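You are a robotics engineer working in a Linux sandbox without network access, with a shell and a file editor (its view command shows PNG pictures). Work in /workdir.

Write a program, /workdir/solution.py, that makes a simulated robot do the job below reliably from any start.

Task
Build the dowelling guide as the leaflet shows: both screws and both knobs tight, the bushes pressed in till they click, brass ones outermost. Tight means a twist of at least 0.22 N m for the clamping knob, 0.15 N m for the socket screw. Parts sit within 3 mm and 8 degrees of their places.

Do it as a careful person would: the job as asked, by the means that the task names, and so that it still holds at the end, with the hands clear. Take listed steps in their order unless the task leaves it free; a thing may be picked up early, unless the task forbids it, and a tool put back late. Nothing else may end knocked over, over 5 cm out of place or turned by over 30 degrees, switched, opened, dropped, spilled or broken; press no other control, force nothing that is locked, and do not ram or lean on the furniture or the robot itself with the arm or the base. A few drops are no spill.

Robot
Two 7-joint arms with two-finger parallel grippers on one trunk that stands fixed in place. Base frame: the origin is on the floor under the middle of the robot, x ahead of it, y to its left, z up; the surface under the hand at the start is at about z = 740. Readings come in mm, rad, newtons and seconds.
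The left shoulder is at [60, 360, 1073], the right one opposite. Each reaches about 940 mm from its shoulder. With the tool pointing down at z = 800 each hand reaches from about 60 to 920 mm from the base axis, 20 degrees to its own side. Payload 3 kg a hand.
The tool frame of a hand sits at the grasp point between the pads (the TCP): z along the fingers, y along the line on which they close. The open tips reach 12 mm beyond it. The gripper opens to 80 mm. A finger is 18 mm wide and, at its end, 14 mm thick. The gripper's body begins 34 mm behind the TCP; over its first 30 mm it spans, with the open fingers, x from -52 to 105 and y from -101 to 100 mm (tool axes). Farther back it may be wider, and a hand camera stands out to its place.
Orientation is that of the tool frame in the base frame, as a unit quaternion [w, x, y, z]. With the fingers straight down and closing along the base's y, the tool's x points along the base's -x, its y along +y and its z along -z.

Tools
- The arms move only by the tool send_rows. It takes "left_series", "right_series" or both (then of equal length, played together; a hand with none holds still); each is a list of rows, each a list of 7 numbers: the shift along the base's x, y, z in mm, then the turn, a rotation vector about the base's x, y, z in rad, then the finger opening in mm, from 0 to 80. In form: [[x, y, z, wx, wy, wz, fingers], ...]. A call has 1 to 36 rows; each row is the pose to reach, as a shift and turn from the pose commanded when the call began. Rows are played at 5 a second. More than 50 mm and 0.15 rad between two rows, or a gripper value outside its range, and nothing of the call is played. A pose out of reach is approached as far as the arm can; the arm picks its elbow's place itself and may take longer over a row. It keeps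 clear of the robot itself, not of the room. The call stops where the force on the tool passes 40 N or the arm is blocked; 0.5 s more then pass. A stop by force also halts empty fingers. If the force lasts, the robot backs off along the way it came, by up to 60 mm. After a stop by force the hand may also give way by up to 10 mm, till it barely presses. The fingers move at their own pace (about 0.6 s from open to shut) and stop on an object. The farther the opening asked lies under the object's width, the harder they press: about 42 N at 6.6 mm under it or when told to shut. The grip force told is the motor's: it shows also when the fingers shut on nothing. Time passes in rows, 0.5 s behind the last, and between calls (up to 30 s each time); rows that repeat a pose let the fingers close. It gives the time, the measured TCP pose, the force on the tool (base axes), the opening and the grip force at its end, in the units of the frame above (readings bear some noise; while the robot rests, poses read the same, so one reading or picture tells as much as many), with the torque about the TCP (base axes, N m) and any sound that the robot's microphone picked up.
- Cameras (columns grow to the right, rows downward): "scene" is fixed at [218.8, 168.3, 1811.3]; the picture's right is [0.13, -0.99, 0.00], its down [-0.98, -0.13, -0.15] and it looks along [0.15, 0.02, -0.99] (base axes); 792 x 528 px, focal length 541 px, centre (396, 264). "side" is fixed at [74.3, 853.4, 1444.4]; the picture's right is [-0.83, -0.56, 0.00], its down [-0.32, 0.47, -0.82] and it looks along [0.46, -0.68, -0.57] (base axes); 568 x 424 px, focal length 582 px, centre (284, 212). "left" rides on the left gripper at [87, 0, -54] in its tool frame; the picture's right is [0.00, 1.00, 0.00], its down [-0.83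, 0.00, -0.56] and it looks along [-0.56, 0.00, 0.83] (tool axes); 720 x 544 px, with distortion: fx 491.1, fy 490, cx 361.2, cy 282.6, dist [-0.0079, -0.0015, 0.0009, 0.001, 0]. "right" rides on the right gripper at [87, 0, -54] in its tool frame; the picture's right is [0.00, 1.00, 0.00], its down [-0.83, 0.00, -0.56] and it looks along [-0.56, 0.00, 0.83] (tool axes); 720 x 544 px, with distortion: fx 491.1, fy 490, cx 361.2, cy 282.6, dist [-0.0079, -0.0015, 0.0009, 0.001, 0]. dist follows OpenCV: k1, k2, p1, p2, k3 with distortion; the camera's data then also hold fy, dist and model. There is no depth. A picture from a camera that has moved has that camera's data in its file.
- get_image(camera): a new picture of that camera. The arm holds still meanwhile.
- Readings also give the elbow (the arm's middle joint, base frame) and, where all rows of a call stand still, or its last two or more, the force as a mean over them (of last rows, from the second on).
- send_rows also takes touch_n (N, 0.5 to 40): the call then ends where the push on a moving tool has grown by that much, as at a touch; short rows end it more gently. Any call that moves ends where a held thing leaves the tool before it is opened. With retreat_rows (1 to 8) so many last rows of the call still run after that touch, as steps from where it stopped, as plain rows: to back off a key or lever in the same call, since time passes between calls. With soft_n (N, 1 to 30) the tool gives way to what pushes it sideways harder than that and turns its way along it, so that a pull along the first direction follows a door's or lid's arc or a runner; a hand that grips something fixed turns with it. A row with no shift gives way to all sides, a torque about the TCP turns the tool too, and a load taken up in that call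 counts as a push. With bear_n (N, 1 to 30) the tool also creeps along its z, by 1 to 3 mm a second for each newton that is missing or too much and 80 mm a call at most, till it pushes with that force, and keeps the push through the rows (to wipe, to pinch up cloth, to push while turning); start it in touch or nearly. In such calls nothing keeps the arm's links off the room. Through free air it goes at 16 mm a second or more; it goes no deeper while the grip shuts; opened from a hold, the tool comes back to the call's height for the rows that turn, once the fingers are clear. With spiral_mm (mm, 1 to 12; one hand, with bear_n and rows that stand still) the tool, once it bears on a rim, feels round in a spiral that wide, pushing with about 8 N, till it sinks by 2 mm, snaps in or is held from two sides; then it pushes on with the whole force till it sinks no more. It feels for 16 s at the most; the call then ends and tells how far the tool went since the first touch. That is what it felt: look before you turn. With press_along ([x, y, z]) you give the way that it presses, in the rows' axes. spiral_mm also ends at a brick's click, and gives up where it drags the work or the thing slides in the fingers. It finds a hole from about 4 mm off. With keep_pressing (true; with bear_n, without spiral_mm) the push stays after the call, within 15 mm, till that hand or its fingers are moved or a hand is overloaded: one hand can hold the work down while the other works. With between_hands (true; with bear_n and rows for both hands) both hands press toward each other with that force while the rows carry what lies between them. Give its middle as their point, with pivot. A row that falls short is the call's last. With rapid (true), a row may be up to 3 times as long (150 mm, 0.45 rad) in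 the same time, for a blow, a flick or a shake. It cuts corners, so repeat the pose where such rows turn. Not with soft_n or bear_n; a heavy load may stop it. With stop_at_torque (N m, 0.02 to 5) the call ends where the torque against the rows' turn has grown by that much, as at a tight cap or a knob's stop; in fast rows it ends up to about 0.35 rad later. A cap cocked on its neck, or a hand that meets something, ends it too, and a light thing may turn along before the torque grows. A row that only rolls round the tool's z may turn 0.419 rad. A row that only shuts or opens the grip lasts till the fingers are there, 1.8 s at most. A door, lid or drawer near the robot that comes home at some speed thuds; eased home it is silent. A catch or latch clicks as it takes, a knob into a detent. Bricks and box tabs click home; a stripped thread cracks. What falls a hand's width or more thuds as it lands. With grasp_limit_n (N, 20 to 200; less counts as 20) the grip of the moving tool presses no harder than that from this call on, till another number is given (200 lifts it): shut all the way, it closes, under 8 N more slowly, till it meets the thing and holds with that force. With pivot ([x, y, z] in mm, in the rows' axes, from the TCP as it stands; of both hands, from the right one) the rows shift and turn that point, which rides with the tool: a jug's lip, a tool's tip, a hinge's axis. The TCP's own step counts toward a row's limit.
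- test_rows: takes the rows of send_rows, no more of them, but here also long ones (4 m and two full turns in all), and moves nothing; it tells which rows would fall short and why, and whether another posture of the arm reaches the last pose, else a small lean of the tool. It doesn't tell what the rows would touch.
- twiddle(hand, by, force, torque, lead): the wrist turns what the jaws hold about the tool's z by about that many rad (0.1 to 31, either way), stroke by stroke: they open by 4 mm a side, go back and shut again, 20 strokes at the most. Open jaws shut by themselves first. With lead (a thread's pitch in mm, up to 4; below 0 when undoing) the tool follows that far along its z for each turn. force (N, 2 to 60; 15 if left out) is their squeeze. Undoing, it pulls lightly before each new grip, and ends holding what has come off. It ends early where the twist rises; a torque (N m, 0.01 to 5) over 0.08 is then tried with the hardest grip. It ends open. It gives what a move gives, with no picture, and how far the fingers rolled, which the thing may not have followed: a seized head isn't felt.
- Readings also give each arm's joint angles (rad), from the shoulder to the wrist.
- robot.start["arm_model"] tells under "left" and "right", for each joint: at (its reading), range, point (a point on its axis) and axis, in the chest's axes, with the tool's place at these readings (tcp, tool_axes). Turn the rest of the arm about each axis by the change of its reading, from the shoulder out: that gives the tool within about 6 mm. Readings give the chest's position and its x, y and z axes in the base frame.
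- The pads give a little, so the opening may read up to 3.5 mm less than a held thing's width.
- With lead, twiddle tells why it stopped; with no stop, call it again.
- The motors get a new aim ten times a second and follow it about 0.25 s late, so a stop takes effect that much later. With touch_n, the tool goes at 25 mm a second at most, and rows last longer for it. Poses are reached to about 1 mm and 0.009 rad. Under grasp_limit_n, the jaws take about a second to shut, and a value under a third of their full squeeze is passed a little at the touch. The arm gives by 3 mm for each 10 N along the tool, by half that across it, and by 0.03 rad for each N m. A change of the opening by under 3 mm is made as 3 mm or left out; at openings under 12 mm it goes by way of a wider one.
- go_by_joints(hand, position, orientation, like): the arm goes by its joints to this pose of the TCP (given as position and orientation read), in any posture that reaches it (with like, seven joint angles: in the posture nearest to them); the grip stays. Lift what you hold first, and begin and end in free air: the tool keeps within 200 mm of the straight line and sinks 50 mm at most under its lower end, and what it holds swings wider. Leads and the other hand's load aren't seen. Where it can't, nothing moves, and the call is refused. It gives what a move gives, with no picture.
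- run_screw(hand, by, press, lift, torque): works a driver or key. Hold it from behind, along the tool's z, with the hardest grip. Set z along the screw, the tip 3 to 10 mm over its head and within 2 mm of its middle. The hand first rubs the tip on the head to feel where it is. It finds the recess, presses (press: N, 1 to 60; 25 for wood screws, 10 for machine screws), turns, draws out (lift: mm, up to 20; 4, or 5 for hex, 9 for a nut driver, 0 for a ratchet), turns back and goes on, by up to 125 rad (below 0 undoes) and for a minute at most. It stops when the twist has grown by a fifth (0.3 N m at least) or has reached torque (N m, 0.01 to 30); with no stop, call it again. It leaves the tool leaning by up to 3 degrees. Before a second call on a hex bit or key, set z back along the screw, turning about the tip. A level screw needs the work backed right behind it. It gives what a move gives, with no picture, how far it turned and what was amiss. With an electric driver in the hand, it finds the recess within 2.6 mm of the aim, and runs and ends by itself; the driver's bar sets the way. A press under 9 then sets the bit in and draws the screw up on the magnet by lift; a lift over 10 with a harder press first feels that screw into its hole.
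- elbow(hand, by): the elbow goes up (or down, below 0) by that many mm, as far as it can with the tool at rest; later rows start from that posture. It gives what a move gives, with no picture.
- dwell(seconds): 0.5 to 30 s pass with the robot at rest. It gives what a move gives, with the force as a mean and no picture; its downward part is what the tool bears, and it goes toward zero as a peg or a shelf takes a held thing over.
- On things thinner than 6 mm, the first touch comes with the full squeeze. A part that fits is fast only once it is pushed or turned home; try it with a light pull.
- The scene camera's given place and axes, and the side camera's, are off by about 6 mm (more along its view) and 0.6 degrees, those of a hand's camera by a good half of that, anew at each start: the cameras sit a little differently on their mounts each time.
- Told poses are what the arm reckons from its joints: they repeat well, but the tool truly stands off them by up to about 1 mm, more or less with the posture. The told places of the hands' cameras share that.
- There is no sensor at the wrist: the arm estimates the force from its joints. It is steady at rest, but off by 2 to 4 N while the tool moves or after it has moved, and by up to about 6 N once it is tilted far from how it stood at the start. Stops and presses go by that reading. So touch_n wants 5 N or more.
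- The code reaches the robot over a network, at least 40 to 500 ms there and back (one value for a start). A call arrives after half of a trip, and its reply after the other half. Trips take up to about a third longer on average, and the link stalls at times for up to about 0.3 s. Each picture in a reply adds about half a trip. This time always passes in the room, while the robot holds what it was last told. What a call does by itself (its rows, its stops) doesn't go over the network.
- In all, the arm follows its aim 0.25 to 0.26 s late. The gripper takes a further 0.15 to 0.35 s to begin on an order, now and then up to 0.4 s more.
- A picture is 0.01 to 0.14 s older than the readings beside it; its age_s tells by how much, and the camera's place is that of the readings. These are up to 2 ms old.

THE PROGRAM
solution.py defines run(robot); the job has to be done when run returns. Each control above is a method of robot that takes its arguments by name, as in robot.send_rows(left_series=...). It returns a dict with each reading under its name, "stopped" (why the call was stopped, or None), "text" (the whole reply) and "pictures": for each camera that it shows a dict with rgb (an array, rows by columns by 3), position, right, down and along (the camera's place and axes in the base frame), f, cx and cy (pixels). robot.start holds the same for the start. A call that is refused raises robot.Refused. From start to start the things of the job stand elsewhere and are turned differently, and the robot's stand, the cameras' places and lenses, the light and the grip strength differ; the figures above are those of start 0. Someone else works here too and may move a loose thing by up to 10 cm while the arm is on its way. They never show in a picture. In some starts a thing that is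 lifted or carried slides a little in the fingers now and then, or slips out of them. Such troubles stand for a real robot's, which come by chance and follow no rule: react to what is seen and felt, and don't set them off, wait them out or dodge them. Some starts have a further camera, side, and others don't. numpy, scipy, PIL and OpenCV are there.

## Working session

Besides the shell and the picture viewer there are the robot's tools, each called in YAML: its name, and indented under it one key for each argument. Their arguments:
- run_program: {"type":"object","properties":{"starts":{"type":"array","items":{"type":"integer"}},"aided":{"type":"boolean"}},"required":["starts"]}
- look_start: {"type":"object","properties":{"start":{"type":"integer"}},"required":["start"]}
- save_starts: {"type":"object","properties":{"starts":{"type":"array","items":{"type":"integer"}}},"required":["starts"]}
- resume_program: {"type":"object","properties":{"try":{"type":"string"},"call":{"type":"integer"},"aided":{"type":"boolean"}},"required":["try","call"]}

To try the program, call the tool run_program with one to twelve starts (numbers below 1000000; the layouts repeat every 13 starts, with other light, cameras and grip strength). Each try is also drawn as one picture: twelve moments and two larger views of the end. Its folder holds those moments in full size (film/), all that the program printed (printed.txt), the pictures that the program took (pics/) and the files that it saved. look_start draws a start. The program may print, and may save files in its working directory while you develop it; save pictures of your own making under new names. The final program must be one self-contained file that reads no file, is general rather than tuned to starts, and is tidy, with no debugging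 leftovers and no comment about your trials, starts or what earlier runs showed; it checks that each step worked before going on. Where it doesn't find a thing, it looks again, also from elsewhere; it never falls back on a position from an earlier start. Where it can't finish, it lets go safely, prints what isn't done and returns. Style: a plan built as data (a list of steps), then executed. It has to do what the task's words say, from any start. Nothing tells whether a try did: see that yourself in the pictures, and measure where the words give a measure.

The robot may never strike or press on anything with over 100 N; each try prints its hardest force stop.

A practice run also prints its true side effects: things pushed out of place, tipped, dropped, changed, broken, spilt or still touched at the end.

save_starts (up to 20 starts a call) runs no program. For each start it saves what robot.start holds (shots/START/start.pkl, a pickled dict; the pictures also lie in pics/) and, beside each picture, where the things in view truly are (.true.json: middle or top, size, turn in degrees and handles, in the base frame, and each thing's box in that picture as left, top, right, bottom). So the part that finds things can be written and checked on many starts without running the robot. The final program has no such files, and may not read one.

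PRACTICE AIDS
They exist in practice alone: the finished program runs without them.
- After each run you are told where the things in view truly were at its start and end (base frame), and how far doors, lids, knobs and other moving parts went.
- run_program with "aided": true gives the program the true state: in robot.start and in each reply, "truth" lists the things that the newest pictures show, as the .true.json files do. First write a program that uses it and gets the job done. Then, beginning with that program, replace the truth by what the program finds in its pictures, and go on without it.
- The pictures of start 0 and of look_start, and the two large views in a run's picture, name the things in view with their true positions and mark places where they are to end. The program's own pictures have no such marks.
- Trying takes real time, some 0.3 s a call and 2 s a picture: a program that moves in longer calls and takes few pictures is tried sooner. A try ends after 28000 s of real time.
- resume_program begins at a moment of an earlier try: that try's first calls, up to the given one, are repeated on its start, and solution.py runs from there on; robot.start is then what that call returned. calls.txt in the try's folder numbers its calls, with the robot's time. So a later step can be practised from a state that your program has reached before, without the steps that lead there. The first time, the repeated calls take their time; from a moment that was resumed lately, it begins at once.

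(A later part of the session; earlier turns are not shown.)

```bash
cd /workdir && cat src/a_geom.py src/e_kinds.py src/f_world.py
```

```text
"""Builds the dowelling guide in the order of its leaflet.

The things are known by their shapes and colours, and found by fitting the shapes to the hand cameras' pictures.
Grips and ways are planned against a height map of the table. PLAN, at the end, lists the steps. Each step checks
its result; after a trouble the robot frees its hands, looks round afresh and tries the step again.
Lengths are in mm, and angles in degrees unless they are rotation vectors.
"""
from collections.abc import Sequence
from dataclasses import dataclass, replace
from functools import cache
from itertools import islice, product

import cv2
import numpy as np
from scipy import ndimage
from scipy.spatial.transform import Rotation

X, Y, Z = np.eye(3)


class Trouble(Exception):
    """A step did not go as planned."""


class OutOfReach(Trouble):
    """The arm cannot make a planned move. Nothing has been upset."""


# ---------------------------------------------------------------- geometry

def unit(v):
    v = np.asarray(v, float)
    return v / np.maximum(np.linalg.norm(v, axis=-1, keepdims=True), 1e-9)


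def rot(vector):
    return cv2.Rodrigues(np.asarray(vector, float))[0]


def rotvec(matrix):
    return Rotation.from_matrix(matrix).as_rotvec()


def turn(axis, degrees):
    return rot(unit(axis) * np.radians(degrees))


def angle(a, b):
    """Degrees between two directions."""
    return float(np.degrees(np.arccos(np.clip(unit(a) @ unit(b), -1, 1))))


def swing(a, b):
    """The shortest rotation that takes direction a to direction b."""
    axis = np.cross(a, b)
    if np.linalg.norm(axis) < 1e-6:
        axis = np.cross(a, X if abs(unit(a)[0]) < 0.9 else Y)
    return turn(axis, angle(a, b))


def heading(v):
    return float(np.degrees(np.arctan2(v[1], v[0])))


def wrap(degrees, period=360.0):
    return (degrees + period / 2) % period - period / 2


def lattice(*ticks):
    return np.stack(np.meshgrid(*ticks, indexing="ij"), -1)


class Pose:
    """A rigid placement: rotation R, then shift p (mm)."""

    def __init__(self, p=(0, 0, 0), R=None):
        self.p = np.array(p, float)
        self.R = np.eye(3) if R is None else np.array(R, float)

    def __call__(self, points):
        return np.asarray(points, float) @ self.R.T + self.p

    def __matmul__(self, other):
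        R = self.R @ other.R
        return Pose(self(other.p), 1.5 * R - 0.5 * R @ R.T @ R)     # keeps rounding errors from growing

    def inv(self):
        return Pose(-self.R.T @ self.p, self.R.T)

    def shifted(self, shift):
        return Pose(self.p + shift, self.R)

    def turned(self, R, about=None):
        about = self.p if about is None else np.asarray(about, float)
        return Pose(about + R @ (self.p - about), R @ self.R)

    @property
    def axis(self):
        return self.R[:, 2]

    @property
    def tilt(self):
        return angle(self.axis, Z)

    @property
    def yaw(self):
        return heading(self.R[:, 0])


def near(a, b, distance, degrees=180):
    """Whether two poses are within that distance and that turn of each other."""
    return np.linalg.norm(a.p - b.p) <= distance and np.trace(a.R @ b.R.T) >= 1 + 2 * np.cos(np.radians(degrees)) - 1e-9


# ---------------------------------------------------------------- the things of the job

TABLE = 740.0


@dataclass(frozen=True)
class Paint:
    """A colour as View.tints tells it."""
    red: float
    yellow: float
    spread: float
    darkest: float = -9.0
    brightest: float = 9.0

    def match(self, tints):
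        off = np.hypot(tints[..., 0] - self.red, 0.6 * (tints[..., 1] - self.yellow)) / self.spread
        within = np.minimum(tints[..., 2] - self.darkest, self.brightest - tints[..., 2])
        return np.exp(-0.5 * off ** 2) * np.clip(0.5 + within / 0.5, 0, 1)


@dataclass(frozen=True)
class Spot:
    """What gives a thing away from above: a patch of its colour at a height over the ground, maybe only as a bump."""
    width: float
    length: float
    height: float = 10
    bump: bool = False


@dataclass(frozen=True)
class Grip:
    """A stretch from level low to level high that is `width` wide between two faces `span` long (0: it is round).
    The jaws may close from any of the sides (degrees about the thing's axis), or along the axis if there are
    none, and at any of the slides along the thing's length."""
    width: float
    low: float
    high: float
    sides: Sequence = range(0, 360, 15)
    span: float = 0.0
    slides: Sequence = (0,)

    @property
    def thin(self):
        """Too thin for the pads to set it square."""
        return self.high - self.low < 4


@dataclass(frozen=True, eq=False)
class Kind:
    """A shape stands on its origin, its long side along y. `clarity` is the share of its edges that pictures
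    usually show. It looks the same after `period` degrees (0: it is round) and, if it `flips`, upside down.
    On level ground it rests at one of the tilts; it may lean on other things at any tilt up to `steepest`."""
    name: str
    shape: Shape
    clarity: float
    paint: Paint
    spots: list
    count: int = 1
    period: float = 180
    flips: bool = False
    tilts: tuple = (0,)
    steepest: float = 0
    grips: tuple = ()

    @property
    def small(self):
        return self.shape.radius < 40

    @property
    def landmark(self):
        """The point by which it is found."""
        return 101 * Z if self is KEY else self.shape.middle

    def likenesses(self):
        """The turns that leave it looking the same."""
        ends = [Pose()] + [Pose(2 * self.shape.middle, turn(Y, 180))] * self.flips
        return [Pose(R=turn(Z, spin)) @ end for end in ends for spin in np.arange(0, 360, self.period or 15)]


PLY, BIRCH, WOOD = Paint(0, 0, 0.035), Paint(0, 0, 0.08, -0.9), Paint(0.115, 0.105, 0.045)
METAL, TIN = Paint(-0.085, -0.21, 0.06, -0.9), Paint(-0.075, -0.19, 0.07, -0.9)
CHARCOAL, BLACK = Paint(-0.07, -0.19, 0.08, -1.9, -0.55), Paint(-0.01, -0.07, 0.14, brightest=-0.85)
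BLUE, RED, YELLOW = Paint(-0.82, -0.81, 0.3), Paint(0.7, 0.18, 0.2), Paint(0.16, 0.7, 0.17)
CHROME, ANY_COLOUR = Paint(-0.09, -0.22, 0.07, -1.2), Paint(0, 0, 9)


def bush(name, bore, paint):
    shape = Shape(1.5, Prism(circle(7), 0, 10, [circle(bore)], 0.8), Prism(circle(9.9), 10, 19.8, [circle(bore)], 0.8))
    return Kind(name, shape, 0.76, paint, [Spot(20, 20, 16)], count=2, period=0, tilts=(0, 180), steepest=180,
                grips=(Grip(19.8, 10.5, 19.3), Grip(14, 0.5, 9.5), Grip(19.8, 0, 19.8, (), 12)))


BOARD = Kind("work board",
             Shape(8, Prism(oblong(370, 500), 0, 3), Prism(oblong(330, 490), 3, 12)),
             0.8, PLY, [Spot(330, 490)])
BASE = Kind("base",
            Shape(3, Prism(oblong(92, 216), 0, 23, [circle(4.2, 28, y) for y in (-46, 46)]),
                  Prism(oblong(92, 216), 23, 26, [oblong(23, 141, 28)]),
                  *(Prism(circle(4, -20, y), 26, 72, rounding=1) for y in (-86, 86))),
            0.72, WOOD, [Spot(92, 216, 24)], period=360)
STAND = Kind("stand",
             Shape(3, Prism(oblong(48, 168), 0, 22,
                            [circle(4.4, 0, -68.5), circle(4.4, 0, -23.5), circle(3.7, 0, 65)])),
             0.75, WOOD, [Spot(48, 168, 24)], period=360)
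REST = Kind("washer rest",
            Shape(3, Prism(oblong(32, 100), 0, 4), Prism(oblong(12, 100), 4, 14)),
            0.65, WOOD, [Spot(32, 100)])
PLATE = Kind("guide plate",
             Shape(3, Prism(oblong(40, 208), 0, 10,
                            [circle(7.1, 0, y) for y in (-54, -18, 18, 54)] + [circle(4.3, 0, y) for y in (-86, 86)])),
             0.85, BLUE, [Spot(40, 208)], steepest=75,
             grips=(Grip(40, 0, 10, (0, 180), 20, (0, -36, 36)),))
BAR = Kind("stop bar",
           Shape(3, Prism(oblong(22, 140), 0, 18, [circle(4.4, 0, y) for y in (-46, 46)], 0.4)),
           0.7, METAL, [Spot(22, 140, 16)], flips=True, tilts=(0, 90), steepest=90,
           grips=(Grip(22, 0, 18, (0, 180), 20, range(-60, 61, 15)), Grip(18, 0, 18, (), 20, range(-60, 61, 15))))
KEY = Kind("hex key",
           Shape(2, Prism(circle(3.2, lobes=0.25), 0, 90), Prism(rounded(16, 56, 5.2), 90, 112, rounding=5.2)),
           0.73, RED, [Spot(16, 56, 90), Spot(16, 56)], tilts=(87, 0, 180), steepest=180,
           grips=(Grip(16, 95, 107, (0, 180), 20), Grip(6.4, 55, 85), Grip(22, 90, 112, (), 8, (-17, 17))))
KNOB = Kind("knob",
            Shape(2, Prism(circle(9.1), 0, 13, [circle(4)], 0.5), Prism(circle(17.7, lobes=2.95), 13, 26, (), 1.5)),
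            0.78, CHARCOAL, [Spot(36, 36, 24)], count=2, period=60, tilts=(0, 180), steepest=180,
            grips=(Grip(37.6, 14, 25, range(30, 360, 60), 18), Grip(18.2, 0.5, 12.5)))
SCREW = Kind("socket screw",
             Shape(1.5, Prism(circle(4), 0, 24, (), 2.1), Prism(circle(6.5), 24, 32, [circle(3.2)], 0.5)),
             0.7, BLACK, [Spot(10, 32, 6)], count=2, period=0, tilts=(84,), steepest=180,
             grips=(Grip(13, 24.5, 31.5), Grip(8, 1, 23), Grip(32, 0, 32, (), 4)))
WASHER = Kind("washer",
              Shape(1.5, Prism(circle(12), 0, 2, [circle(4.4)], 0.3)),
              0.82, TIN, [Spot(24, 24, 3)], count=2, period=0, flips=True, steepest=90,
              grips=(Grip(24, 0, 2),))
SPACER = Kind("spacer",
              Shape(2, Prism(oblong(30, 30), 0, 22, [circle(4.4)], 0.3)),
              0.86, BIRCH, [Spot(33, 33, 22, bump=True)], count=2, period=90, flips=True, steepest=90,
              grips=(Grip(30, 0, 22, (0, 90, 180, 270), 30),))
BRASS, STEEL = bush("brass bush", 4, YELLOW), bush("steel bush", 5, CHROME)
KINDS = (BOARD, BASE, STAND, REST, PLATE, BAR, KEY, KNOB, BRASS, WASHER, STEEL, SCREW, SPACER)


@dataclass(eq=False)
class Thing:
    kind: Kind
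    pose: Pose
    seated: bool = False

    @property
    def shape(self):
        return self.kind.shape

    @property
    def middle(self):
        return self.pose(self.shape.middle)


# ---------------------------------------------------------------- the work place

SCAN_FOCAL = 420.0  # px, of the pictures as redrawn for stereo


class Relief:
    """The height of everything on the table, in cells of 1 mm."""
    CORNER, SIZE = np.array([60, -620]), (860, 1240)

    def __init__(self, heights=None):
        self.heights = np.full(self.SIZE, TABLE, np.float32) if heights is None else heights.copy()
        self.swollen = {0: self.heights}

    @classmethod
    def cells(cls, points):
        return tuple(np.clip(points[..., k] - cls.CORNER[k] + 0.5, 0, cls.SIZE[k] - 1).astype(np.intp) for k in (0, 1))

    @classmethod
    def ground_plan(cls, step=1):
        return lattice(np.arange(0, cls.SIZE[0], step), np.arange(0, cls.SIZE[1], step)) + cls.CORNER.astype(float)

    def add(self, points):
        np.maximum.at(self.heights, self.cells(points), points[:, 2].astype(np.float32))

    def at(self, points, margin=1):
        """The greatest height within the margin of each point."""
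        if margin not in self.swollen:
            self.swollen[margin] = cv2.dilate(self.heights, disc(margin))
        return self.swollen[margin][self.cells(points)]

    def gap(self, points, margin):
        return (points[..., 2] - self.at(points, margin)).min(-1)


def disc(radius):
    offsets = np.arange(-int(radius + 0.5), int(radius + 0.5) + 1)
    return (np.linalg.norm(lattice(offsets, offsets), axis=2) <= radius + 0.5).astype(np.uint8)


def stereo(a, b):
    """Points on the surfaces that two views, side by side, both show."""
    right = unit(b.pose.p - a.pose.p)
    if right @ a.pose.R[:, 0] < 0:
        return stereo(b, a)
    down = unit(np.cross(a.pose.axis, right))
    pixels = lattice(np.arange(a.width), np.arange(a.width))[..., ::-1]
    rays = (pixels - a.width / 2) / SCAN_FOCAL @ (right, down) + np.cross(right, down)
    least, span, textures, seen = 24, 96, [], []
    for view in (a, b):
        points = view.pose.p + 400 * rays
        level = np.log(view.colours(view.project(points)) + 12)
        level = np.pad(level - cv2.GaussianBlur(level, (0, 0), 6), ((0, 0), (least + span, 0), (0, 0)))
        textures.append(np.clip(128 + 400 * level, 0, 255).astype(np.uint8))
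        seen.append(view.sees(points, 2))
    matcher = cv2.StereoSGBM_create(least, span, 5, P1=600, P2=2400, disp12MaxDiff=1, uniquenessRatio=12,
                                    speckleWindowSize=120, speckleRange=1, mode=cv2.STEREO_SGBM_MODE_SGBM_3WAY)
    parallax = matcher.compute(*textures)[:, least + span:] / 16
    column = np.round(pixels[..., 0] - parallax).astype(int)
    good = (parallax > least + 1) & seen[0] & (column >= 0) & seen[1][pixels[..., 1], np.clip(column, 0, a.width - 1)]
    return a.pose.p + rays[good] * (SCAN_FOCAL * np.linalg.norm(b.pose.p - a.pose.p) / parallax[good, None])


def consensus(clouds):
    """The heights on which most of the clouds of points agree, specks left out."""
    layers = np.full((len(clouds), Relief.SIZE[0] // 2, Relief.SIZE[1] // 2), np.nan, np.float32)
    for layer, points in zip(layers, clouds):
        points = points[(points[:, 2] > TABLE - 12) & (points[:, 2] < TABLE + 330)]
        np.fmax.at(layer, tuple(cell // 2 for cell in Relief.cells(points)), points[:, 2].astype(np.float32))
    middle = np.maximum(np.isfinite(layers).sum(0) - 1, 0) // 2
    heights = np.nan_to_num(np.take_along_axis(np.sort(layers, 0), middle[None], 0)[0], nan=TABLE)
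    return cv2.morphologyEx(cv2.medianBlur(heights, 3), cv2.MORPH_OPEN, disc(2)).repeat(2, 0).repeat(2, 1)


def leaning_sheets(points):
    """The heights of the flat sheets that stand leaning away from the robot, such as the leaflets."""
    plan, random, heights = Relief.ground_plan(), np.random.default_rng(0), Relief().heights
    left = points[points[:, 2] > TABLE + 50][::10]
    while len(left) > 2000:
        corners = left[random.integers(len(left), size=(400, 3))]
        normals = unit(np.cross(corners[:, 1] - corners[:, 0], corners[:, 2] - corners[:, 0]))
        planes = [(p, n) for p, n in zip(corners[:, 0], normals) if abs(n[0]) > 0.75 and n[0] * n[2] < -0.25]
        on = max((np.abs((left - p) @ n) < 3 for p, n in planes), key=np.sum, default=np.zeros(1))
        if on.sum() < 2000:
            break
        middle, normal = left[on].mean(0), np.linalg.eigh(np.cov(left[on].T))[1][:, 0]
        density = ndimage.uniform_filter(np.bincount(Relief.cells(left[on])[1], minlength=Relief.SIZE[1]) * 1.0, 30)
        stretches = ndimage.label(density > 0.2 * density.max())[0]
        span = ndimage.binary_dilation(stretches == stretches[density.argmax()], iterations=8)
        sheet = middle[2] - (plan - middle[:2]) @ normal[:2] / normal[2]
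        heights = np.maximum(heights, span * np.minimum(sheet, TABLE + 330))
        left = left[~span[Relief.cells(left)[1]]]
    return heights.astype(np.float32)


class World:
    """The things of the job as last seen, and the clutter round them."""

    def __init__(self):
        self.things, self.lost = [], []
        self.clutter = Relief().heights

    def all(self, kind):
        return [thing for thing in self.things if thing.kind is kind]

    def the(self, kind):
        if not self.all(kind):
            raise Trouble(f"the {kind.name} is not to be found")
        return self.all(kind)[0]

    def loose(self, kind):
        return [thing for thing in self.all(kind) if not thing.seated]

    def missing(self):
        return [kind for kind in KINDS if len(self.all(kind)) < kind.count]

    def placed(self):
        """What is seated has no known place while the base is lost."""
        return [thing for thing in self.things if self.all(BASE) or not thing.seated]

    def beside(self, thing=None):
        """The things that may hide this one."""
        return [other for other in self.placed() if other is not thing and other.kind is not BOARD
                and not (other.seated and thing and thing.kind is BASE)]

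    def looks(self, kind):
        """The kind as it now looks: the base with all that is seated on it."""
        riders = [thing for thing in self.things if thing.seated]
        if kind is not BASE or not riders:
            return kind
        local = next(thing for thing in self.things + self.lost if thing.kind is BASE).pose.inv()
        prisms = [prism.placed(local @ thing.pose) for thing in riders for prism in thing.shape.prisms]
        return replace(BASE, shape=Shape(3, *BASE.shape.prisms, *prisms), clarity=0.7, paint=ANY_COLOUR,
                       spots=[Spot(92, 216, 24, bump=True)])

    def relief(self, *without):
        relief = Relief(self.clutter)
        for thing in self.placed():
            if thing not in without:
                relief.add(thing.pose(thing.shape.skin))
        return relief

    def ground(self):
        """The relief of all that a loose part may rest on."""
        return self.relief(*(thing for thing in self.things if thing.kind.grips and not thing.seated))

    def vacant(self, kind, pose):
        points = pose(kind.shape.sample) + 2 * Z
        return all(other.shape.contains(other.pose.inv()(points)).mean() < 0.2
                   and np.linalg.norm(other.middle - pose(kind.shape.middle)) > 7 for other in self.beside())

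    def lose(self, thing):
        self.things.remove(thing)
        self.lost.append(thing)

    def add(self, kind, pose):
        thing = next((thing for thing in self.lost if thing.kind is kind), Thing(kind, pose))
        self.lost = [other for other in self.lost if other is not thing]
        self.update(thing, pose)
        self.things.append(thing)

    def update(self, thing, pose):
        """The base and what is seated on it move as one."""
        if thing.kind is BASE or thing.seated:
            for other in self.things:
                if other is not thing and (other.kind is BASE or other.seated):
                    other.pose = pose @ thing.pose.inv() @ other.pose
        thing.pose = pose
```

```bash
cd /workdir && cat src/h_hand.py src/i_grasp.py
```

```text
# ---------------------------------------------------------------- hands

DOWN = np.diag([-1.0, 1.0, -1.0])   # fingers down, camera on the robot's side
TIP, PAD, PALM = 12.0, -6.5, -34.5  # along the tool's z: the finger tips, the pads' rear edge, the gripper's body


def upright(yaw):
    return turn(Z, yaw) @ DOWN


def tool_yaw(pose):
    R = pose.R @ DOWN
    return heading((R[0, 0] + R[1, 1], R[1, 0] - R[0, 1]))


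def backed(pose, distance):
    return pose.shifted(-distance * pose.axis)


def viewpoint(target, distance, yaw, lean):
    """The tool pose from which the hand camera shows the target a little above its picture's middle."""
    R = turn(Z, yaw) @ turn(Y, lean) @ DOWN
    return Pose(target - R @ CAMERA(distance * unit([0, -0.1, 1])), R)


class Hand:
    """One arm with its gripper and camera. `load` is the thing that it holds, `grasp` its pose in the tool frame."""

    def __init__(self, robot, readings, name):
        self.robot, self.readings, self.name = robot, readings, name
        self.side = 1 if name == "left" else -1
        self.shoulder = np.add(readings["chest position"], robot.start["arm_model"][name]["point"][0])
        self.mount, self.bias, self.white = np.zeros(6), np.zeros(3), np.array([0.11, 0.23])
        self.opening = min(self.width, 80.0)
        self.load, self.grasp, self.load_width = None, None, 0.0
        self.home = Pose((440, 470 * self.side, 1040), DOWN)
        self.barred = []        # poses that the arm has turned out not to reach in this step
        self.clicked = False    # whether the part in work has been heard to click

    @property
    def pose(self):
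        w, x, y, z = self.readings[self.name + "_orientation"]
        return Pose(self.readings[self.name + "_position"] + self.bias, Rotation.from_quat([x, y, z, w]).as_matrix())

    @property
    def width(self):
        return float(self.readings[self.name + "_grip_width"])

    @property
    def hold(self):
        """The tool's pose in the frame of its load, and the load's width between the fingers."""
        return self.grasp.inv(), round(self.load_width + 1)

    @property
    def wound_up(self):
        return np.abs(self.readings[self.name + "_joint angles"])[[0, 2, 4]].max() > 0.8

    @property
    def twist(self):
        return float(self.readings[self.name + "_torque"][2])

    @property
    def push(self):
        return float(self.readings[self.name + "_force"][2])

    def posture(self, pose):
        """The arm at a pose, its elbow up: the wrist's distance from the shoulder, how far the tool is bent down from
        the forearm and aside (degrees), and the yaw at which the last joint stands in the middle of its range."""
        axis, flange = pose.axis, pose.p - 207 * pose.axis - self.shoulder
        forearm = flange * (1, 1, 0)
        for _ in range(2):
            wrist = flange - 88 * unit(forearm - (forearm @ axis) * axis)
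            reach, outward = np.linalg.norm(wrist), unit(wrist * (1, 1, 0))
            dip = np.arccos(np.clip((reach ** 2 + 47600) / (786 * reach), -1, 1)) - np.arcsin(wrist[2] / reach) + 0.21
            forearm, inward = np.cos(dip) * outward - np.sin(dip) * Z, -np.sin(dip) * outward - np.cos(dip) * Z
        down = np.degrees(np.arctan2(axis @ inward, axis @ forearm))
        aside = np.degrees(np.arcsin(axis[:2] @ (-outward[1], outward[0])))
        offset = forearm - (forearm @ axis) * axis
        return reach, down, aside, heading(offset + offset[2] / (1 - axis[2]) * axis) - 45 * self.side

    def mid_yaw(self, place):
        return self.posture(Pose(place, DOWN))[3]

    def yaw(self, pose):
        """The pose's yaw, counted the way that the wrist winds."""
        middle = self.posture(pose)[3]
        return middle + wrap(tool_yaw(pose) - middle)

    def effort(self, pose):
        """A cost for how near the pose is to the arm's limits."""
        reach, down, aside, middle = self.posture(pose)
        bend, wound = np.hypot(max(down, 0), aside), abs(wrap(tool_yaw(pose) - middle))
        barred = any(near(pose, other, 50, 15) for other in self.barred)
        if barred or not 235 < reach < 690 or down < -12 and abs(aside) < 52 or wound > 148:
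            return np.inf
        return (0.02 * max(0, reach - 470) + 0.1 * max(0, 290 - reach) + 0.15 * np.clip(30 - down, 0, 50)
                + 0.8 * max(0, 15 - bend) + 4 * (wound / 148) ** 4)

    def between(self, a, b, step):
        """Poses from a to b, turning the way that the wrist allows."""
        lean_a, lean_b = (rotvec(swing(-Z, pose.axis)) for pose in (a, b))
        yaw_a, yaw_b = self.yaw(a), self.yaw(b)
        if np.linalg.norm(rotvec(b.R @ a.R.T)) < 0.3:
            yaw_b = yaw_a + wrap(yaw_b - yaw_a)
        sweep = np.linalg.norm(lean_b - lean_a) + abs(np.radians(yaw_b - yaw_a))
        count = max(1, int(np.ceil(max(np.linalg.norm(b.p - a.p) / step, sweep / 0.135))))
        return [Pose(a.p + t * (b.p - a.p), rot(lean_a + t * (lean_b - lean_a)) @ upright(yaw_a + t * (yaw_b - yaw_a)))
                for t in np.arange(1, count + 1) / count]

    def path(self, legs):
        """Each leg is a pose and the length of the rows towards it."""
        starts = [self.pose] + [pose for pose, _ in legs]
        return [pose for start, leg in zip(starts, legs) if not near(start, leg[0], 0.5, 0.3)
                for pose in self.between(start, *leg)] + starts[-1:]

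    def reaches(self, legs):
        poses = self.path(legs)
        rows = self.rows(poses[::-1][::1 + len(poses) // 36][::-1])
        return "fall short" not in self.call("test_rows", **{self.name + "_series": rows})["text"]

    def rows(self, poses):
        """The poses as shifts and turns from here. Turns run on past half a circle."""
        now, rows, last = self.pose, [], np.zeros(3)
        for pose in poses:
            short = rotvec(pose.R @ now.R.T)
            last = min((short, short - 2 * np.pi * unit(short)), key=lambda vector: np.linalg.norm(vector - last))
            rows.append([float(v) for v in (*(pose.p - now.p), *last, self.opening)])
        return rows

    def call(self, control, **arguments):
        """Use a control of the robot; what the hand holds goes along."""
        try:
            reply = getattr(self.robot, control)(**arguments)
        except self.robot.Refused as refusal:
            raise Trouble(f"{control} was refused: {refusal}") from None
        self.readings.update(reply)
        heard = reply["text"].partition("heard:")[2].partition("\n")[0]
        self.clicked |= "snap" in heard or "click" in heard
        if self.load:
            self.load.pose = self.pose @ self.grasp
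            if "left the tool" in reply["text"] or self.width < 0.5 * self.load_width:
                lost, self.load = self.load, None
                raise Trouble(f"the {lost.kind.name} slipped out of the {self.name} hand")
        return reply

    def play(self, poses, **options):
        """Send the poses as rows. Tells why they ended early, if they did."""
        while poses:
            reply = self.call("send_rows", **{self.name + "_series": self.rows(poses[:36])}, **options)
            poses = poses[36:]
            if reply["stopped"] or "out of reach" in reply["text"]:
                return reply["stopped"] or "out of reach"
        return None

    def go(self, *legs):
        """Move through free air."""
        goal = legs[-1][0]
        for _ in range(2):
            stop = self.play(self.path(legs))
            if stop:
                break
            if near(self.pose, goal, 2, 1.2):
                return
            legs = [(goal, 8)]
        raise Trouble(f"the {self.name} hand did not get to its place: {stop or 'it stays off its aim'}")

    def feel(self, goal, force=7, step=5):
        """Move slowly to the goal, or till something pushes back twice. Tells whether something did."""
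        for _ in range(2):
            if not self.play(self.between(self.pose, goal, step) + [goal], touch_n=force):
                return False
        return True

    def fingers(self, opening, squeeze=200):
        self.opening = float(np.clip(opening, 0, 80))
        self.play([self.pose], grasp_limit_n=squeeze)

    def unwind(self):
        """Go home by the joints, into a posture that leaves them all much room."""
        self.call("go_by_joints", hand=self.name, position=(self.home.p - self.bias).tolist(), orientation=[0, 0, 1, 0],
                  like=[0, -0.4, 0, 2.6, 0, 0.95, -0.3])

    def as_obstacle(self):
        fingers = (Prism(oblong(20, 18, 0, side * (self.width / 2 + 9)), PALM, TIP + 1) for side in (1, -1))
        return Thing(replace(BOARD, shape=Shape(8, *fingers)), self.pose)

    def look(self):
        return View(self.call("get_image", camera=self.name)["pictures"][self.name], self)


# ---------------------------------------------------------------- choosing how to hold things

# The gripper's body, its camera and the wrist, as boxes in the tool frame.
BODY = np.array([((-25, -101, -46), (25, 101, PALM)), ((-32, -103, -110), (32, 103, -46)),
                 ((-53, -18, -86), (-28, 18, -44)), ((30, -17, -72), (106, 17, -41)),
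                 ((-52, -52, -250), (52, 52, -110))], float)
# From roomy to tight: a cost, the jaws' play, the margins round the fingers and round the body.
ROOMS = ((0, 12, 4, 8), (3, 8, 2.5, 6), (7, 5, 1.5, 5), (20, 5, 1.5, 1))
AWKWARD = 125   # the cost of a grip that is taken only if there is no other way


def finger_boxes(width, opening):
    """The room that the fingers pass through between that width and that opening."""
    return np.array([np.sort([(-half, side * width / 2, rear), (half, side * (opening / 2 + thickness), front)], axis=0)
                     for side in (1, -1)
                     for half, thickness, rear, front in ((9, 14, -8, TIP), (9.7, 19, -20, -8), (10.5, 26, PALM, -20))])


def box_skins(boxes, spacing):
    """Points on the boxes' sides and front faces."""
    skins = []
    for low, high in boxes:
        ticks = (np.linspace(a, b, 2 + int((b - a) / step)) for a, b, step in zip(low, high, spacing))
        points = lattice(*ticks).reshape(-1, 3)
        skins.append(points[(points[:, :2] == low[:2]).any(1) | (points == high).any(1)])
    return np.vstack(skins)


def box_distance(points, boxes):
    beyond = np.maximum(boxes[:, None, 0] - points, points - boxes[:, None, 1])
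    return float(np.linalg.norm(np.maximum(beyond, 0), axis=2).min())


BODY_SKIN = box_skins(BODY, (10, 10, 22))


@cache
def finger_skin(width, opening):
    return box_skins(finger_boxes(width, opening), (3.1, 3.1, 6.5))


def has_room(relief, R, places, width, opening, margin, body_margin, sparse=1):
    """For each of the TCP's places: whether the fingers and the gripper's body stay clear of the relief."""
    fingers, body = (places[..., None, :] + skin[::sparse] @ R.T for skin in (finger_skin(width, opening), BODY_SKIN))
    return (relief.gap(fingers, margin) > 0.6) & (relief.gap(body, body_margin) > 0.7 * body_margin)


def roomiest(relief, tool, width, extra=0, run_up=0):
    """A cost for how tight it is round a thing of that width, and how far the fingers can open there. The tool
    comes in along its axis over the last `run_up` mm."""
    places = tool.p - np.arange(0, run_up + 1, 7)[:, None] * tool.axis
    for cost, play, *margins in ROOMS:
        if all(has_room(relief, tool.R, place, width, width + play + extra, *margins) for place in places):
            return cost, width + play + extra
    return np.inf, None


@dataclass(frozen=True, eq=False)
class Holds:
    """The ways to take a grip from one direction: the tool's rotation and its places, in the frame of the grip, whose
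    x is the line on which the jaws close. Each place has a cost, and a way by which the fingers had better sink."""
    grip: Grip
    frames: list
    R: np.ndarray
    places: np.ndarray
    costs: np.ndarray
    sinks: np.ndarray


@cache
def holds(kind):
    found = []
    for grip in kind.grips:
        middle = (grip.low + grip.high) / 2 * Z
        turns = [turn(Z, side) for side in grip.sides] or [turn(Y, 90), turn(Y, -90)]
        frames = [Pose(middle + slide * Y, R) for slide in sorted(grip.slides, key=abs) for R in turns]
        height = grip.high - grip.low if grip.sides else grip.span
        patch = lattice([0], np.linspace(-0.5, 0.5, 9) * grip.span, np.linspace(-0.5, 0.5, 21) * height).reshape(-1, 3)
        for swivel in np.arange(0, 360, 7.5):
            R = turn(X, swivel) @ np.column_stack([Y, X, -Z])
            touch, skin = patch @ R, frames[0].inv()(kind.shape.skin[::3]) @ R
            wide = skin[np.abs(skin[:, 1]) > grip.width / 2 + 1]
            options = []
            for u, depth in lattice(np.arange(-12.5, 13, 2.5), np.arange(1.3, 25)).reshape(-1, 2):
                v = TIP - depth - touch[:, 2].min()
                x, z = touch[:, 0] + u, touch[:, 2] + v
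                on = (np.abs(x) <= 9) & (z >= PAD) & (z <= TIP)
                free = v + min(wide[np.abs(wide[:, 0] + u) < 10.8, 2].min(initial=99) - TIP - 1.5,
                               skin[np.abs(skin[:, 0] + u) < 30, 2].min() - PALM - 4)
                if on.mean() >= 0.14 and free >= 0:
                    bite, spare = TIP - z[on].mean(), skin[:, 2].max() + v - TIP
                    cost = (8 * (1 - on.mean()) + 0.4 * abs(x[on].mean()) + 0.1 * abs(u) + 0.8 * max(0, 3 - spare)
                            + 1.5 * max(0, 5 - bite) + 4 * max(0, 3 - bite) + 25 * (bite < 1.5 and not grip.thin)
                            + 0.1 * abs(bite - 8))
                    options.append((-R @ (u, 0, v), cost, np.clip(5 - bite, 0, free)))
            if options:
                options.sort(key=lambda option: option[1])
                found.append(Holds(grip, frames, R, *map(np.array, zip(*options))))
    return found


@dataclass
class Move:
    """A hand's pose for taking or putting a thing, its opening there, and a cost for how awkward that is.
    `held` is the tool's pose in the thing's frame while the fingers are shut on it, `width` apart.
    In taking, they go `sink` mm further if the ground lets them."""
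    cost: float = np.inf
    hand: Hand = None
    tool: Pose = None
    held: Pose = None
    opening: float = None
    width: float = None
    sink: float = 0.0


def droop(frame):
    """A cost for holding a long thing off its middle. Held by its very end, it may turn out of the fingers."""
    return 0.1 * abs(frame.p[1]) + AWKWARD * (abs(frame.p[1]) > 50)


def cheapest(moves):
    return min(moves, key=lambda move: move.cost, default=Move())


def picking(relief, hands, thing, wanted, onward, shunned, bound):
    """The best way to take a thing with a wanted tool rotation (in the thing's frame) at a cost under the bound.
    onward(hand, tool in the thing's frame, width) is the cost of going on from there."""
    options, best, known, least = [], Move(bound), {}, 0
    for group in holds(thing.kind):
        for frame in group.frames:
            local = frame.R @ group.R
            if not wanted(local) or (thing.pose.R @ local)[2, 2] > -0.5:
                continue
            for skew in (0, -8, 8, -16, 16):
                tool = Pose(thing.pose(frame.p), thing.pose.R @ local @ turn(X, skew))
                lean, failures = 180 - tool.tilt, sum(angle(tool.R[:, 1], y) < 20 for y in shunned)
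                cost = 0.15 * lean + 0.35 * abs(skew) + droop(frame) + 6 * failures ** 2
                options += [(cost + hand.effort(tool), hand, group, frame, tool, skew) for hand in hands if lean < 48]
    for cost, hand, group, frame, tool, skew in sorted(options, key=lambda option: option[0] + option[2].costs[0]):
        if cost + group.costs[0] + least >= best.cost:
            break
        width, extra = group.grip.width, abs(skew) // 2
        places = tool.p + group.places @ group.R @ tool.R.T
        for k in np.flatnonzero(has_room(relief, tool.R, places, width, width + 5 + extra, 1.5, 1, sparse=7)):
            if cost + group.costs[k] + least >= best.cost:
                break
            key, place = (hand, group, k, frame.p[1], skew * group.grip.thin), Pose(places[k], tool.R)
            if cost + group.costs[k] + known.get(key, least) < best.cost:
                tightness, opening = roomiest(relief, place, width, extra, 42 * (place.tilt < 175))
                held = thing.pose.inv() @ place if group.grip.thin else frame @ Pose(group.places[k], group.R)
                if tightness < np.inf and key not in known:
                    known[key] = onward(hand, held, width)
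                if (total := cost + group.costs[k] + tightness + known.get(key, 0)) < best.cost:
                    best, least = Move(total, hand, place, held, opening, width, group.sinks[k]), min(known.values())
    return best


def putting(relief, hand, goals, held, width, most_lean):
    """The best of the goals for a thing in whose frame the tool stands at `held`."""
    tools = [(0.3 * (180 - tool.tilt) + hand.effort(tool), tool) for tool in (goal @ held for goal in goals)
             if 180 - tool.tilt <= most_lean]
    best = Move()
    for cost, tool in sorted(tools, key=lambda entry: entry[0]):
        if cost < best.cost:
            tightness, opening = roomiest(relief, tool, width)
            best = cheapest([best, Move(cost + tightness, hand, tool, held, opening, width)])
    return best


def hands_apart(given, given_width, taken, taken_width):
    """Whether two hands, at these poses, can come to a thing and leave it without touching each other."""
    fingers, boxes = finger_skin(taken_width, taken_width + 10), finger_boxes(given_width, given_width + 10)
    if box_distance((given.inv() @ taken)(fingers[::9]), boxes) < 2:
        return False
    for come, leave in ((0, 0), (15, 0), (0, 15), (40, 0), (0, 40), (80, 0), (0, 80)):
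        local = backed(given, leave).inv() @ backed(taken, come)
        if (box_distance(local(fingers), boxes) < 2 or box_distance(local(fingers[::3]), BODY) < 6
                or box_distance(local(BODY_SKIN), np.vstack([boxes, BODY])) < 8):
            return False
    return True


@cache
def meeting(giver, taker, relative, _barred):
    """A cost and the giver's pose for passing a thing on. `relative` is the taker's rotation vector in the giver's
    frame; the answer holds as long as the same poses are barred."""
    place, relative, options = (440, 0, 975), rot(relative), [(np.inf, None)]
    spread = np.radians(angle(Z, relative @ Z) / 2)
    for swivel in (0, -18, 18, -32, 32):
        across, down = turn(Z, swivel) @ Y * np.sin(spread) * giver.side, -Z * np.cos(spread)
        start = swing(Z, down - across)
        for pose in (Pose(place, start @ turn(Z, roll)) for roll in range(0, 360, 10)):
            if angle(pose.R @ relative @ Z, down + across) < 12 and (effort := giver.effort(pose)) < np.inf:
                options.append((0.1 * abs(swivel) + effort + taker.effort(pose @ Pose(R=relative)), pose))
    return min(options, key=lambda option: option[0])


def passing(giver, given, width, takes):
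    """The first of the other hand's takes that can be done, with its pose in the air."""
    for take in takes:
        if angle(given.axis, take.held.axis) > 72:
            relative, barred = given.inv() @ take.held, (*giver.barred, *take.hand.barred)
            cost, air = meeting(giver, take.hand, tuple(rotvec(relative.R).round(2)), barred)
            if air and hands_apart(given, width, take.held, take.width):
                return replace(take, cost=take.cost + cost, tool=air @ relative)
    return Move()


def straight_takes(relief, hand, kind, goals):
    """The ways for a hand to hold a thing along its axis such that it can put it at one of the goals."""
    takes = []
    for group in holds(kind):
        if abs(group.R[2, 2]) > 0.999 and group.grip.sides:
            for place, cost in zip(group.places, group.costs):
                tool, width = Pose(place, group.R), group.grip.width
                if abs(place[1]) < 1 and putting(relief, hand, goals, group.frames[0] @ tool, width, 2).tool:
                    takes += [Move(cost + droop(frame), hand, None, frame @ tool, width + 10, width)
                              for frame in group.frames[::1 if kind.period else 2]]
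    return sorted(takes, key=lambda take: take.cost)


def tip_presses(hands, spot):
    """Costs, hands and poses in which the lowest part of the shut finger tips is at the spot."""
    presses, leans = [], [np.eye(3)] + [turn(turn(Z, way) @ X, lean) for lean in (12, 26) for way in range(0, 360, 45)]
    for R in (upright(yaw) @ lean for yaw in range(0, 360, 15) for lean in leans):
        ticks = [[-half * np.sign(rise)] if abs(rise) > 0.02 else [0, -0.6 * half, 0.6 * half]
                 for rise, half in zip(R[2], (8, 13))]
        for x, y in lattice(*ticks).reshape(-1, 2):
            tool = Pose(spot - R @ (x, y, TIP), R)
            cost = 0.3 * (180 - tool.tilt) + 0.3 * np.hypot(x, y)
            presses += [(cost + hand.effort(tool), hand, tool) for hand in hands]
    return [press for press in presses if press[0] < np.inf]


def drags(fixed, relief, hands, thing):
    """Ways to slide a thing along with the finger tips on its top: a cost, the hand, its first pose and the shift.
    The thing keeps off the fixed relief, the hand off the whole one."""
    skin, steps = thing.pose(thing.shape.skin), np.arange(0, 101, 4)
    tops = skin[skin[:, 2] > skin[:, 2].max() - 0.8]

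    def tightness(tool, shifts=0):
        return next((cost for cost, _, *margins in ROOMS
                     if has_room(relief, tool.R, tool.p + shifts, 0, 0, *margins, sparse=2).all()), np.inf)

    @cache
    def presses(*spot):
        found = [(cost + tightness(tool), cost, hand, tool) for cost, hand, tool in tip_presses(hands, spot)]
        return sorted((press for press in found if press[0] < np.inf), key=lambda press: press[0])[:150]

    for way in (turn(Z, yaw) @ X for yaw in range(0, 360, 10)):
        gaps = np.array([np.percentile(skin[::5, 2] - fixed.at(skin[::5] + step * way, 1), 1) for step in steps])
        free = steps[np.logical_and.accumulate((gaps > min(gaps[:2].max(), 0) - 1.5) & (gaps < max(gaps[0], 0) + 2))]
        spot = np.round(tops[tops @ way > (tops @ way).max() - 24].mean(0))
        for length in (length for length in (free.max(initial=0), 0.55 * free.max(initial=0)) if length > 12):
            best, shifts = (np.inf,), np.linspace(0, length, 12)[:, None] * way
            for least, cost, hand, tool in presses(*spot):
                if least < best[0] and (cost := cost + tightness(tool, shifts)) < best[0]:
                    best = cost, hand, tool
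            if best[1:]:
                yield best[0] + 0.05 * length, *best[1:], length * way
```

```bash
cd /workdir && sed -n 1,280p src/j_cell.py
```

```text
# ---------------------------------------------------------------- the robot at its work place

CRUISE = TABLE + 112    # the fingers, and what they carry, travel above this level
ACROSS_GRAIN = turn(Z, 40) @ X  # stereo needs its baseline slanted to the grain of the wood


@dataclass(frozen=True)
class Seat:
    """Where a part goes, in the frame of its anchor. It is guided over the last `entry` mm of its way down, and
    in once it is within `play` of the place. The hand may lean by `lean` degrees, and lets go `drop` mm early.
    From the place it may be screwed down by `thread` mm."""
    kind: Kind
    anchor: Kind
    place: tuple
    entry: float
    play: float = 3.0
    lean: float = 23.0
    drop: float = 0.0
    thread: float = 0.0
    yaw: float = 0.0

    def pose(self, world):
        return world.the(self.anchor).pose @ Pose(self.place, turn(Z, self.yaw))

    def goals(self, world, rise=0.0):
        pose = self.pose(world).shifted((self.drop + rise) * Z)
        return [pose @ likeness for likeness in self.kind.likenesses()]


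def nearest_turn(poses, pose):
    return max(poses, key=lambda other: np.trace(other.R @ pose.R.T))


def swept(hand, start, end, opening=0):
    """The points that a hand and its load pass through between two poses."""
    points = np.vstack([BODY_SKIN, finger_skin(0, round(max(hand.width, opening)))[::3]])
    if hand.load:
        points = np.vstack([points, hand.grasp(hand.load.shape.sample)])
    return np.array([pose(points) for pose in [start] + hand.between(start, end, 16)])


class Cell:
    """Looks, moves, takes things and puts them down."""

    def __init__(self, robot):
        readings = dict(robot.start)
        self.hands = [Hand(robot, readings, name) for name in ("left", "right")]
        self.world, self.centre, self.key_seat, self.surveys = World(), None, None, 0
        self.shunned = []   # closing directions of the grips that failed in this step

    @property
    def clicked(self):
        return any(hand.clicked for hand in self.hands)

    def forget_clicks(self):
        for hand in self.hands:
            hand.clicked = False

    def other(self, hand):
        return self.hands[hand is self.hands[0]]

    def relief(self, *without):
        return self.world.relief(*without, *(hand.load for hand in self.hands))

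    # ------------------------------------------------------------ moving

    def together(self, *goals):
        """Move both hands at once, high above the table."""
        paths = [hand.between(hand.pose, goal, 45) for hand, goal in zip(self.hands, goals)]
        count = max(map(len, paths)) + 1
        for first in range(0, count, 36):
            rows = {hand.name + "_series": hand.rows((path + path[-1:] * count)[first:min(count, first + 36)])
                    for hand, path in zip(self.hands, paths)}
            if self.hands[0].call("send_rows", **rows)["stopped"]:
                raise Trouble("a hand met something on its way")

    def route(self, hand, goal, opening=0):
        """Legs that lead up, across at a level that clears everything, and down to the goal."""
        relief, start = self.relief(), hand.pose
        for level in np.arange(CRUISE, CRUISE + 300, 8):
            up, across = (Pose((*pose.p[:2], max(pose.p[2], level)), pose.R) for pose in (start, goal))
            points = swept(hand, up, across, opening)
            if points[..., 2].min() >= CRUISE and relief.gap(points, 12).min() > 10:
                return [(up, 25), (across, 42), (goal, 12)]
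        raise Trouble(f"the {hand.name} hand has no free way")

    def rest(self, hand, afresh=False):
        """Send a hand home, and have its arm unwind there if need be."""
        if not near(hand.pose, hand.home, 30, 20):
            legs = self.route(hand, hand.home)
            hand.go(*legs[:3 if hand.reaches(legs) else 1])
        if afresh or hand.wound_up or not near(hand.pose, hand.home, 30, 20):
            hand.unwind()

    def park(self):
        for hand in sorted(self.hands, key=lambda hand: -hand.pose.p[2]):
            self.rest(hand)

    def travel(self, hand, goal, opening=None, then=(), alone=True):
        """Go to the goal, if the arm can get there and on through the poses `then`."""
        if alone:
            self.rest(self.other(hand))
        for afresh in (False, True):
            if afresh:
                self.rest(hand, afresh)
            up, *legs = self.route(hand, goal, opening or 0)
            if hand.reaches([up, *legs, *((pose, 25) for pose in then)]):
                break
        else:
            hand.barred += [goal, *then]
            raise OutOfReach(f"the {hand.name} hand cannot get to its place")
        if opening is None:
            return hand.go(up, *legs)
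        if up[0].p[2] > hand.pose.p[2] + 1:
            hand.go(up)
        hand.opening = opening
        hand.go(*legs)

    # ------------------------------------------------------------ looking

    def find_plate(self, views):
        """The rough pose of the blue plate, from views that all show it."""
        points = np.pad(Relief.ground_plan(2), ((0, 0), (0, 0), (0, 1)), constant_values=TABLE + 22)
        share = np.mean([view.sees(points) * BLUE.match(view.tints(points)) for view in views], axis=0) ** 2
        for clarity, cell, yaw in peaks(share, 1, 40, 208, 1):
            if clarity > 0.15:
                return Pose(points[cell] - 10 * Z, turn(Z, yaw))
        return None

    def calibrate(self):
        """Work out, from views of the blue plate, how each camera sits and how the two arms' readings differ."""
        for hand in self.hands:
            hand.opening = 20.0
        for x, y in ((0, 0), (0, 130), (0, -130), (90, 0), (-60, 0)):
            self.together(*(Pose((390 + x, y + 200 * hand.side, 1100), turn(Z, -35 * hand.side) @ turn(Y, 5) @ DOWN)
                            for hand in self.hands))
            firsts = [hand.look() for hand in self.hands]
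            if rough := self.find_plate(firsts):
                break
        else:
            raise Trouble("the blue plate is not to be seen")
        plates, slack = [], (20, 20, 0.1, 0.01, 0.01, 5)
        for hand, first in zip(self.hands, firsts):
            views = []
            for ahead, aside, distance, yaw, lean in ((0, 0, 230, 50, 5), (20, 0, 250, 0, 30), (-20, 130, 320, -20, 22),
                                                      (40, 0, 240, -90, 0), (40, 0, 250, -140, 25)):
                pose = viewpoint(rough.p + (ahead, aside * hand.side, 10), distance, yaw * hand.side, lean)
                self.together(*(pose if one is hand else one.home for one in self.hands))
                views.append(hand.look())
            plate = self.find_plate(views) or rough
            plate = fit(PLATE.shape, plate, views, slack, (28, 20, 14, 10, 6, 4, 3, 2), calibrate=True)
            first.remount(views[0].mount)
            plate = fit(PLATE.shape, plate, views + [first], slack, (8, 6, 4, 3, 2, 2, 2), calibrate=True)
            if np.mean([agreement(PLATE.shape, plate, [view]) for view in views]) < 0.6:
                raise Trouble(f"the {hand.name} camera's views of the plate do not agree")
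            border = plate(lattice((-45, -35, 35), np.arange(-100, 101, 10), [0]).reshape(-1, 3))
            tints = np.vstack([view.tints(border[view.sees(border)]) for view in views])
            hand.mount, hand.white = first.mount, hand.white + np.median(tints, axis=0)[:2]
            plates.append(plate.p)
        for hand, place in zip(self.hands, plates):
            hand.bias = hand.bias + np.mean(plates, axis=0) - place
        self.centre = np.mean(plates, axis=0) + 58 * X

    def photograph(self):
        """Pairs of views that cover the work place and the leaflets. Each time they are from elsewhere."""
        self.park()
        slant, shift = ((0, 0), (30, 25), (-30, -25), (-12, 40))[self.surveys % 4]
        self.surveys += 1
        pairs = []
        for hand in self.hands[::-1]:
            hand.opening = 20.0
            for target, *aim in (((10 + 110 * hand.side + shift, 0, 0), 350, slant, 18 - 4 * hand.side),
                                 ((300, 150, 100), 400, 0, -18), ((120 + shift, 190, 0), 350, slant, 14),
                                 ((-100 + shift, 190, 0), 350, slant, 22)):
                pose = viewpoint(self.centre + np.multiply(target, (1, hand.side, 1)), *aim)
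                across = unit(np.cross((pose @ CAMERA).axis, ACROSS_GRAIN))
                pairs.append([])
                for step in (-25, 25):
                    self.together(*(pose.shifted(step * across) if one is hand else one.home for one in self.hands))
                    pairs[-1].append(hand.look())
        return pairs

    def survey(self, *needed):
        """See where everything is: from above, then from close by where in doubt. Again if needed kinds are missing."""
        world = self.world
        if self.centre is None:
            self.calibrate()
        for _ in range(3):
            survey = Survey(world, self.centre, self.photograph())
            doubts = survey.run()
            for kind in world.missing():
                for thing in [thing for thing in doubts if thing.kind is kind and world.vacant(kind, thing.pose)][:3]:
                    if kind in world.missing() and self.inspect(thing, SURE) and world.vacant(kind, thing.pose):
                        world.add(kind, thing.pose)
            survey.mark_clutter()
            self.centre = next((board.pose.p + 12 * Z for board in world.all(BOARD)), self.centre)
            missing = [kind.name for kind in world.missing() if kind in (BOARD, BASE, *needed)]
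            if not missing:
                return
        raise Trouble("not to be found: " + ", ".join(missing))

    def refit(self, thing, view, least=FAIR, most=np.inf):
        """Correct a thing's pose from a new view, unless by more than `most` mm. Tells whether the view shows it."""
        kind, others = self.world.looks(thing.kind), self.world.beside(thing)
        flat = min(thing.pose.tilt, 180 - thing.pose.tilt) < 0.5 or thing.seated
        slack, best = (3, 3, 0.01, 0.01, 0.01, 5) if flat else (1.5, 1.5, 0.2, 1, 1, 3), (0, None)
        for doubt, reaches in ((0, (10, 6, 4, 3, 2)), (0.12, (30, 22, 15, 10, 6, 4, 3, 2))):
            if best[0] < (SURE if kind.grips else 0.6):
                pose = fit(kind.shape, thing.pose, [view], slack, reaches, others)
                best = likeliest([best, (merit(kind, pose, [view], others) - doubt, pose)])
        seen = borne_out(thing, *best, least)
        if seen and near(best[1], thing.pose, most):
            self.world.update(thing, best[1])
        return seen

    def refit_seat(self, seat, view):
        """Correct the pose of what the seat is in. Tells whether the view shows it."""
        carrier, anchor = (self.world.the(kind) for kind in (STAND if seat.anchor is STAND else BASE, seat.anchor))
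        seen = self.refit(carrier, view)
        return anchor is not carrier and self.refit(anchor, view, most=1 if seen else np.inf) or seen

    def refit_load(self, hand, *views):
        """Correct where the load sits in the fingers, if enough of it shows."""
        thing, best = hand.load, (0, None)
        others = self.world.beside(thing) + [hand.as_obstacle()] * (len(views) > 1)
        if sum(len(outline(thing.shape, thing.pose, view, others)[0]) for view in views) < 24:
            return
        firm = (0.4, 0.4, 1, 1.5, 4, 1.5) if thing.kind.grips[0].thin else (0.25, 0.2, 1, 0.3, 2, 0.3)
        kind, slides = replace(thing.kind, paint=ANY_COLOUR), (4, -3, 8, 12, 16) if thing.kind is KEY else (4, -3, 8)
        guesses = [(0, 0, firm), (0.06, 0, (0.4, 0.4, 1, 4, 4, 3))] + [(0.15, slide, firm) for slide in slides]
        for doubt, slide, slack in guesses:
            if best[0] < SURE:
                pose = fit(thing.shape, thing.pose.shifted(-slide * Z), views, slack,
                           (14, 10, 6, 4, 3, 3) if slide else (10, 6, 4, 3, 3), others, hand.pose.R)
                best = likeliest([best, (merit(kind, pose, views, others) - doubt, pose)])
        if best[0] < 0.6 * LIKELY:
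            raise Trouble(f"the {thing.kind.name} does not sit in the fingers as it should")
        thing.pose, hand.grasp = best[1], hand.pose.inv() @ best[1]

    def viewpoints(self, hand, place):
        """Poses from which a hand can see a place from different sides."""
        relief, found = self.relief(), []
        for off in (100, 0, -100):
            poses = (viewpoint(place, distance, hand.mid_yaw(place) + off + more, lean)
                     for distance in (190, 230, 280, 340) for lean in (4, 20, -12) for more in (0, 25, -25))
            found += islice((pose for pose in poses
                             if hand.effort(pose) < 9 and has_room(relief, pose.R, pose.p, 0, 80, 10, 15)), 1)
        return found

    def inspect(self, thing, least=FAIR):
        """Work out a thing's pose anew from close views. Tells whether it is still about where it was."""
        world, views = self.world, []
        kind, place, others = world.looks(thing.kind), thing.pose(thing.kind.landmark), world.beside(thing)
        plans = [(hand, self.viewpoints(hand, place)) for hand in self.hands]
        hand, poses = min(plans, key=lambda plan: sum(plan[0].effort(pose) - 20 for pose in plan[1]))
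        for pose in poses:
            self.travel(hand, pose, None if hand.load else 30)
            views.append(hand.look())
        if not views:
            return False
        ground = world.relief(thing, *(other for other in others if other.kind.grips and not other.seated))
        best, yaw = settle(kind, thing.pose, views, ground, others), heading(thing.pose.R[:, 1]) - 90
        for leaning in (False, True):
            if best[0] < SURE + 0.1:
                best = likeliest([best, search(kind, place, yaw, leaning, views, ground, others)])
        if seen := borne_out(thing, *best, least):
            world.update(thing, best[1])
        return seen

    # ------------------------------------------------------------ taking

    def plan_pick(self, thing, seat=None):
        """The best grip on a thing: to put it in the seat, else to pass it to the other hand, else to set it aside."""
        relief, goals, kind = self.relief(thing), seat and seat.goals(self.world, -1.2), thing.kind
        takes = cache(lambda hand: straight_takes(relief, self.other(hand), kind, goals))
        if not kind.period and 1 < thing.pose.tilt < 179:
            axis, across = thing.pose.axis, unit(np.cross(Z, thing.pose.axis))
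            thing.pose = Pose(thing.pose.p, np.column_stack([across, np.cross(axis, across), axis]))
```

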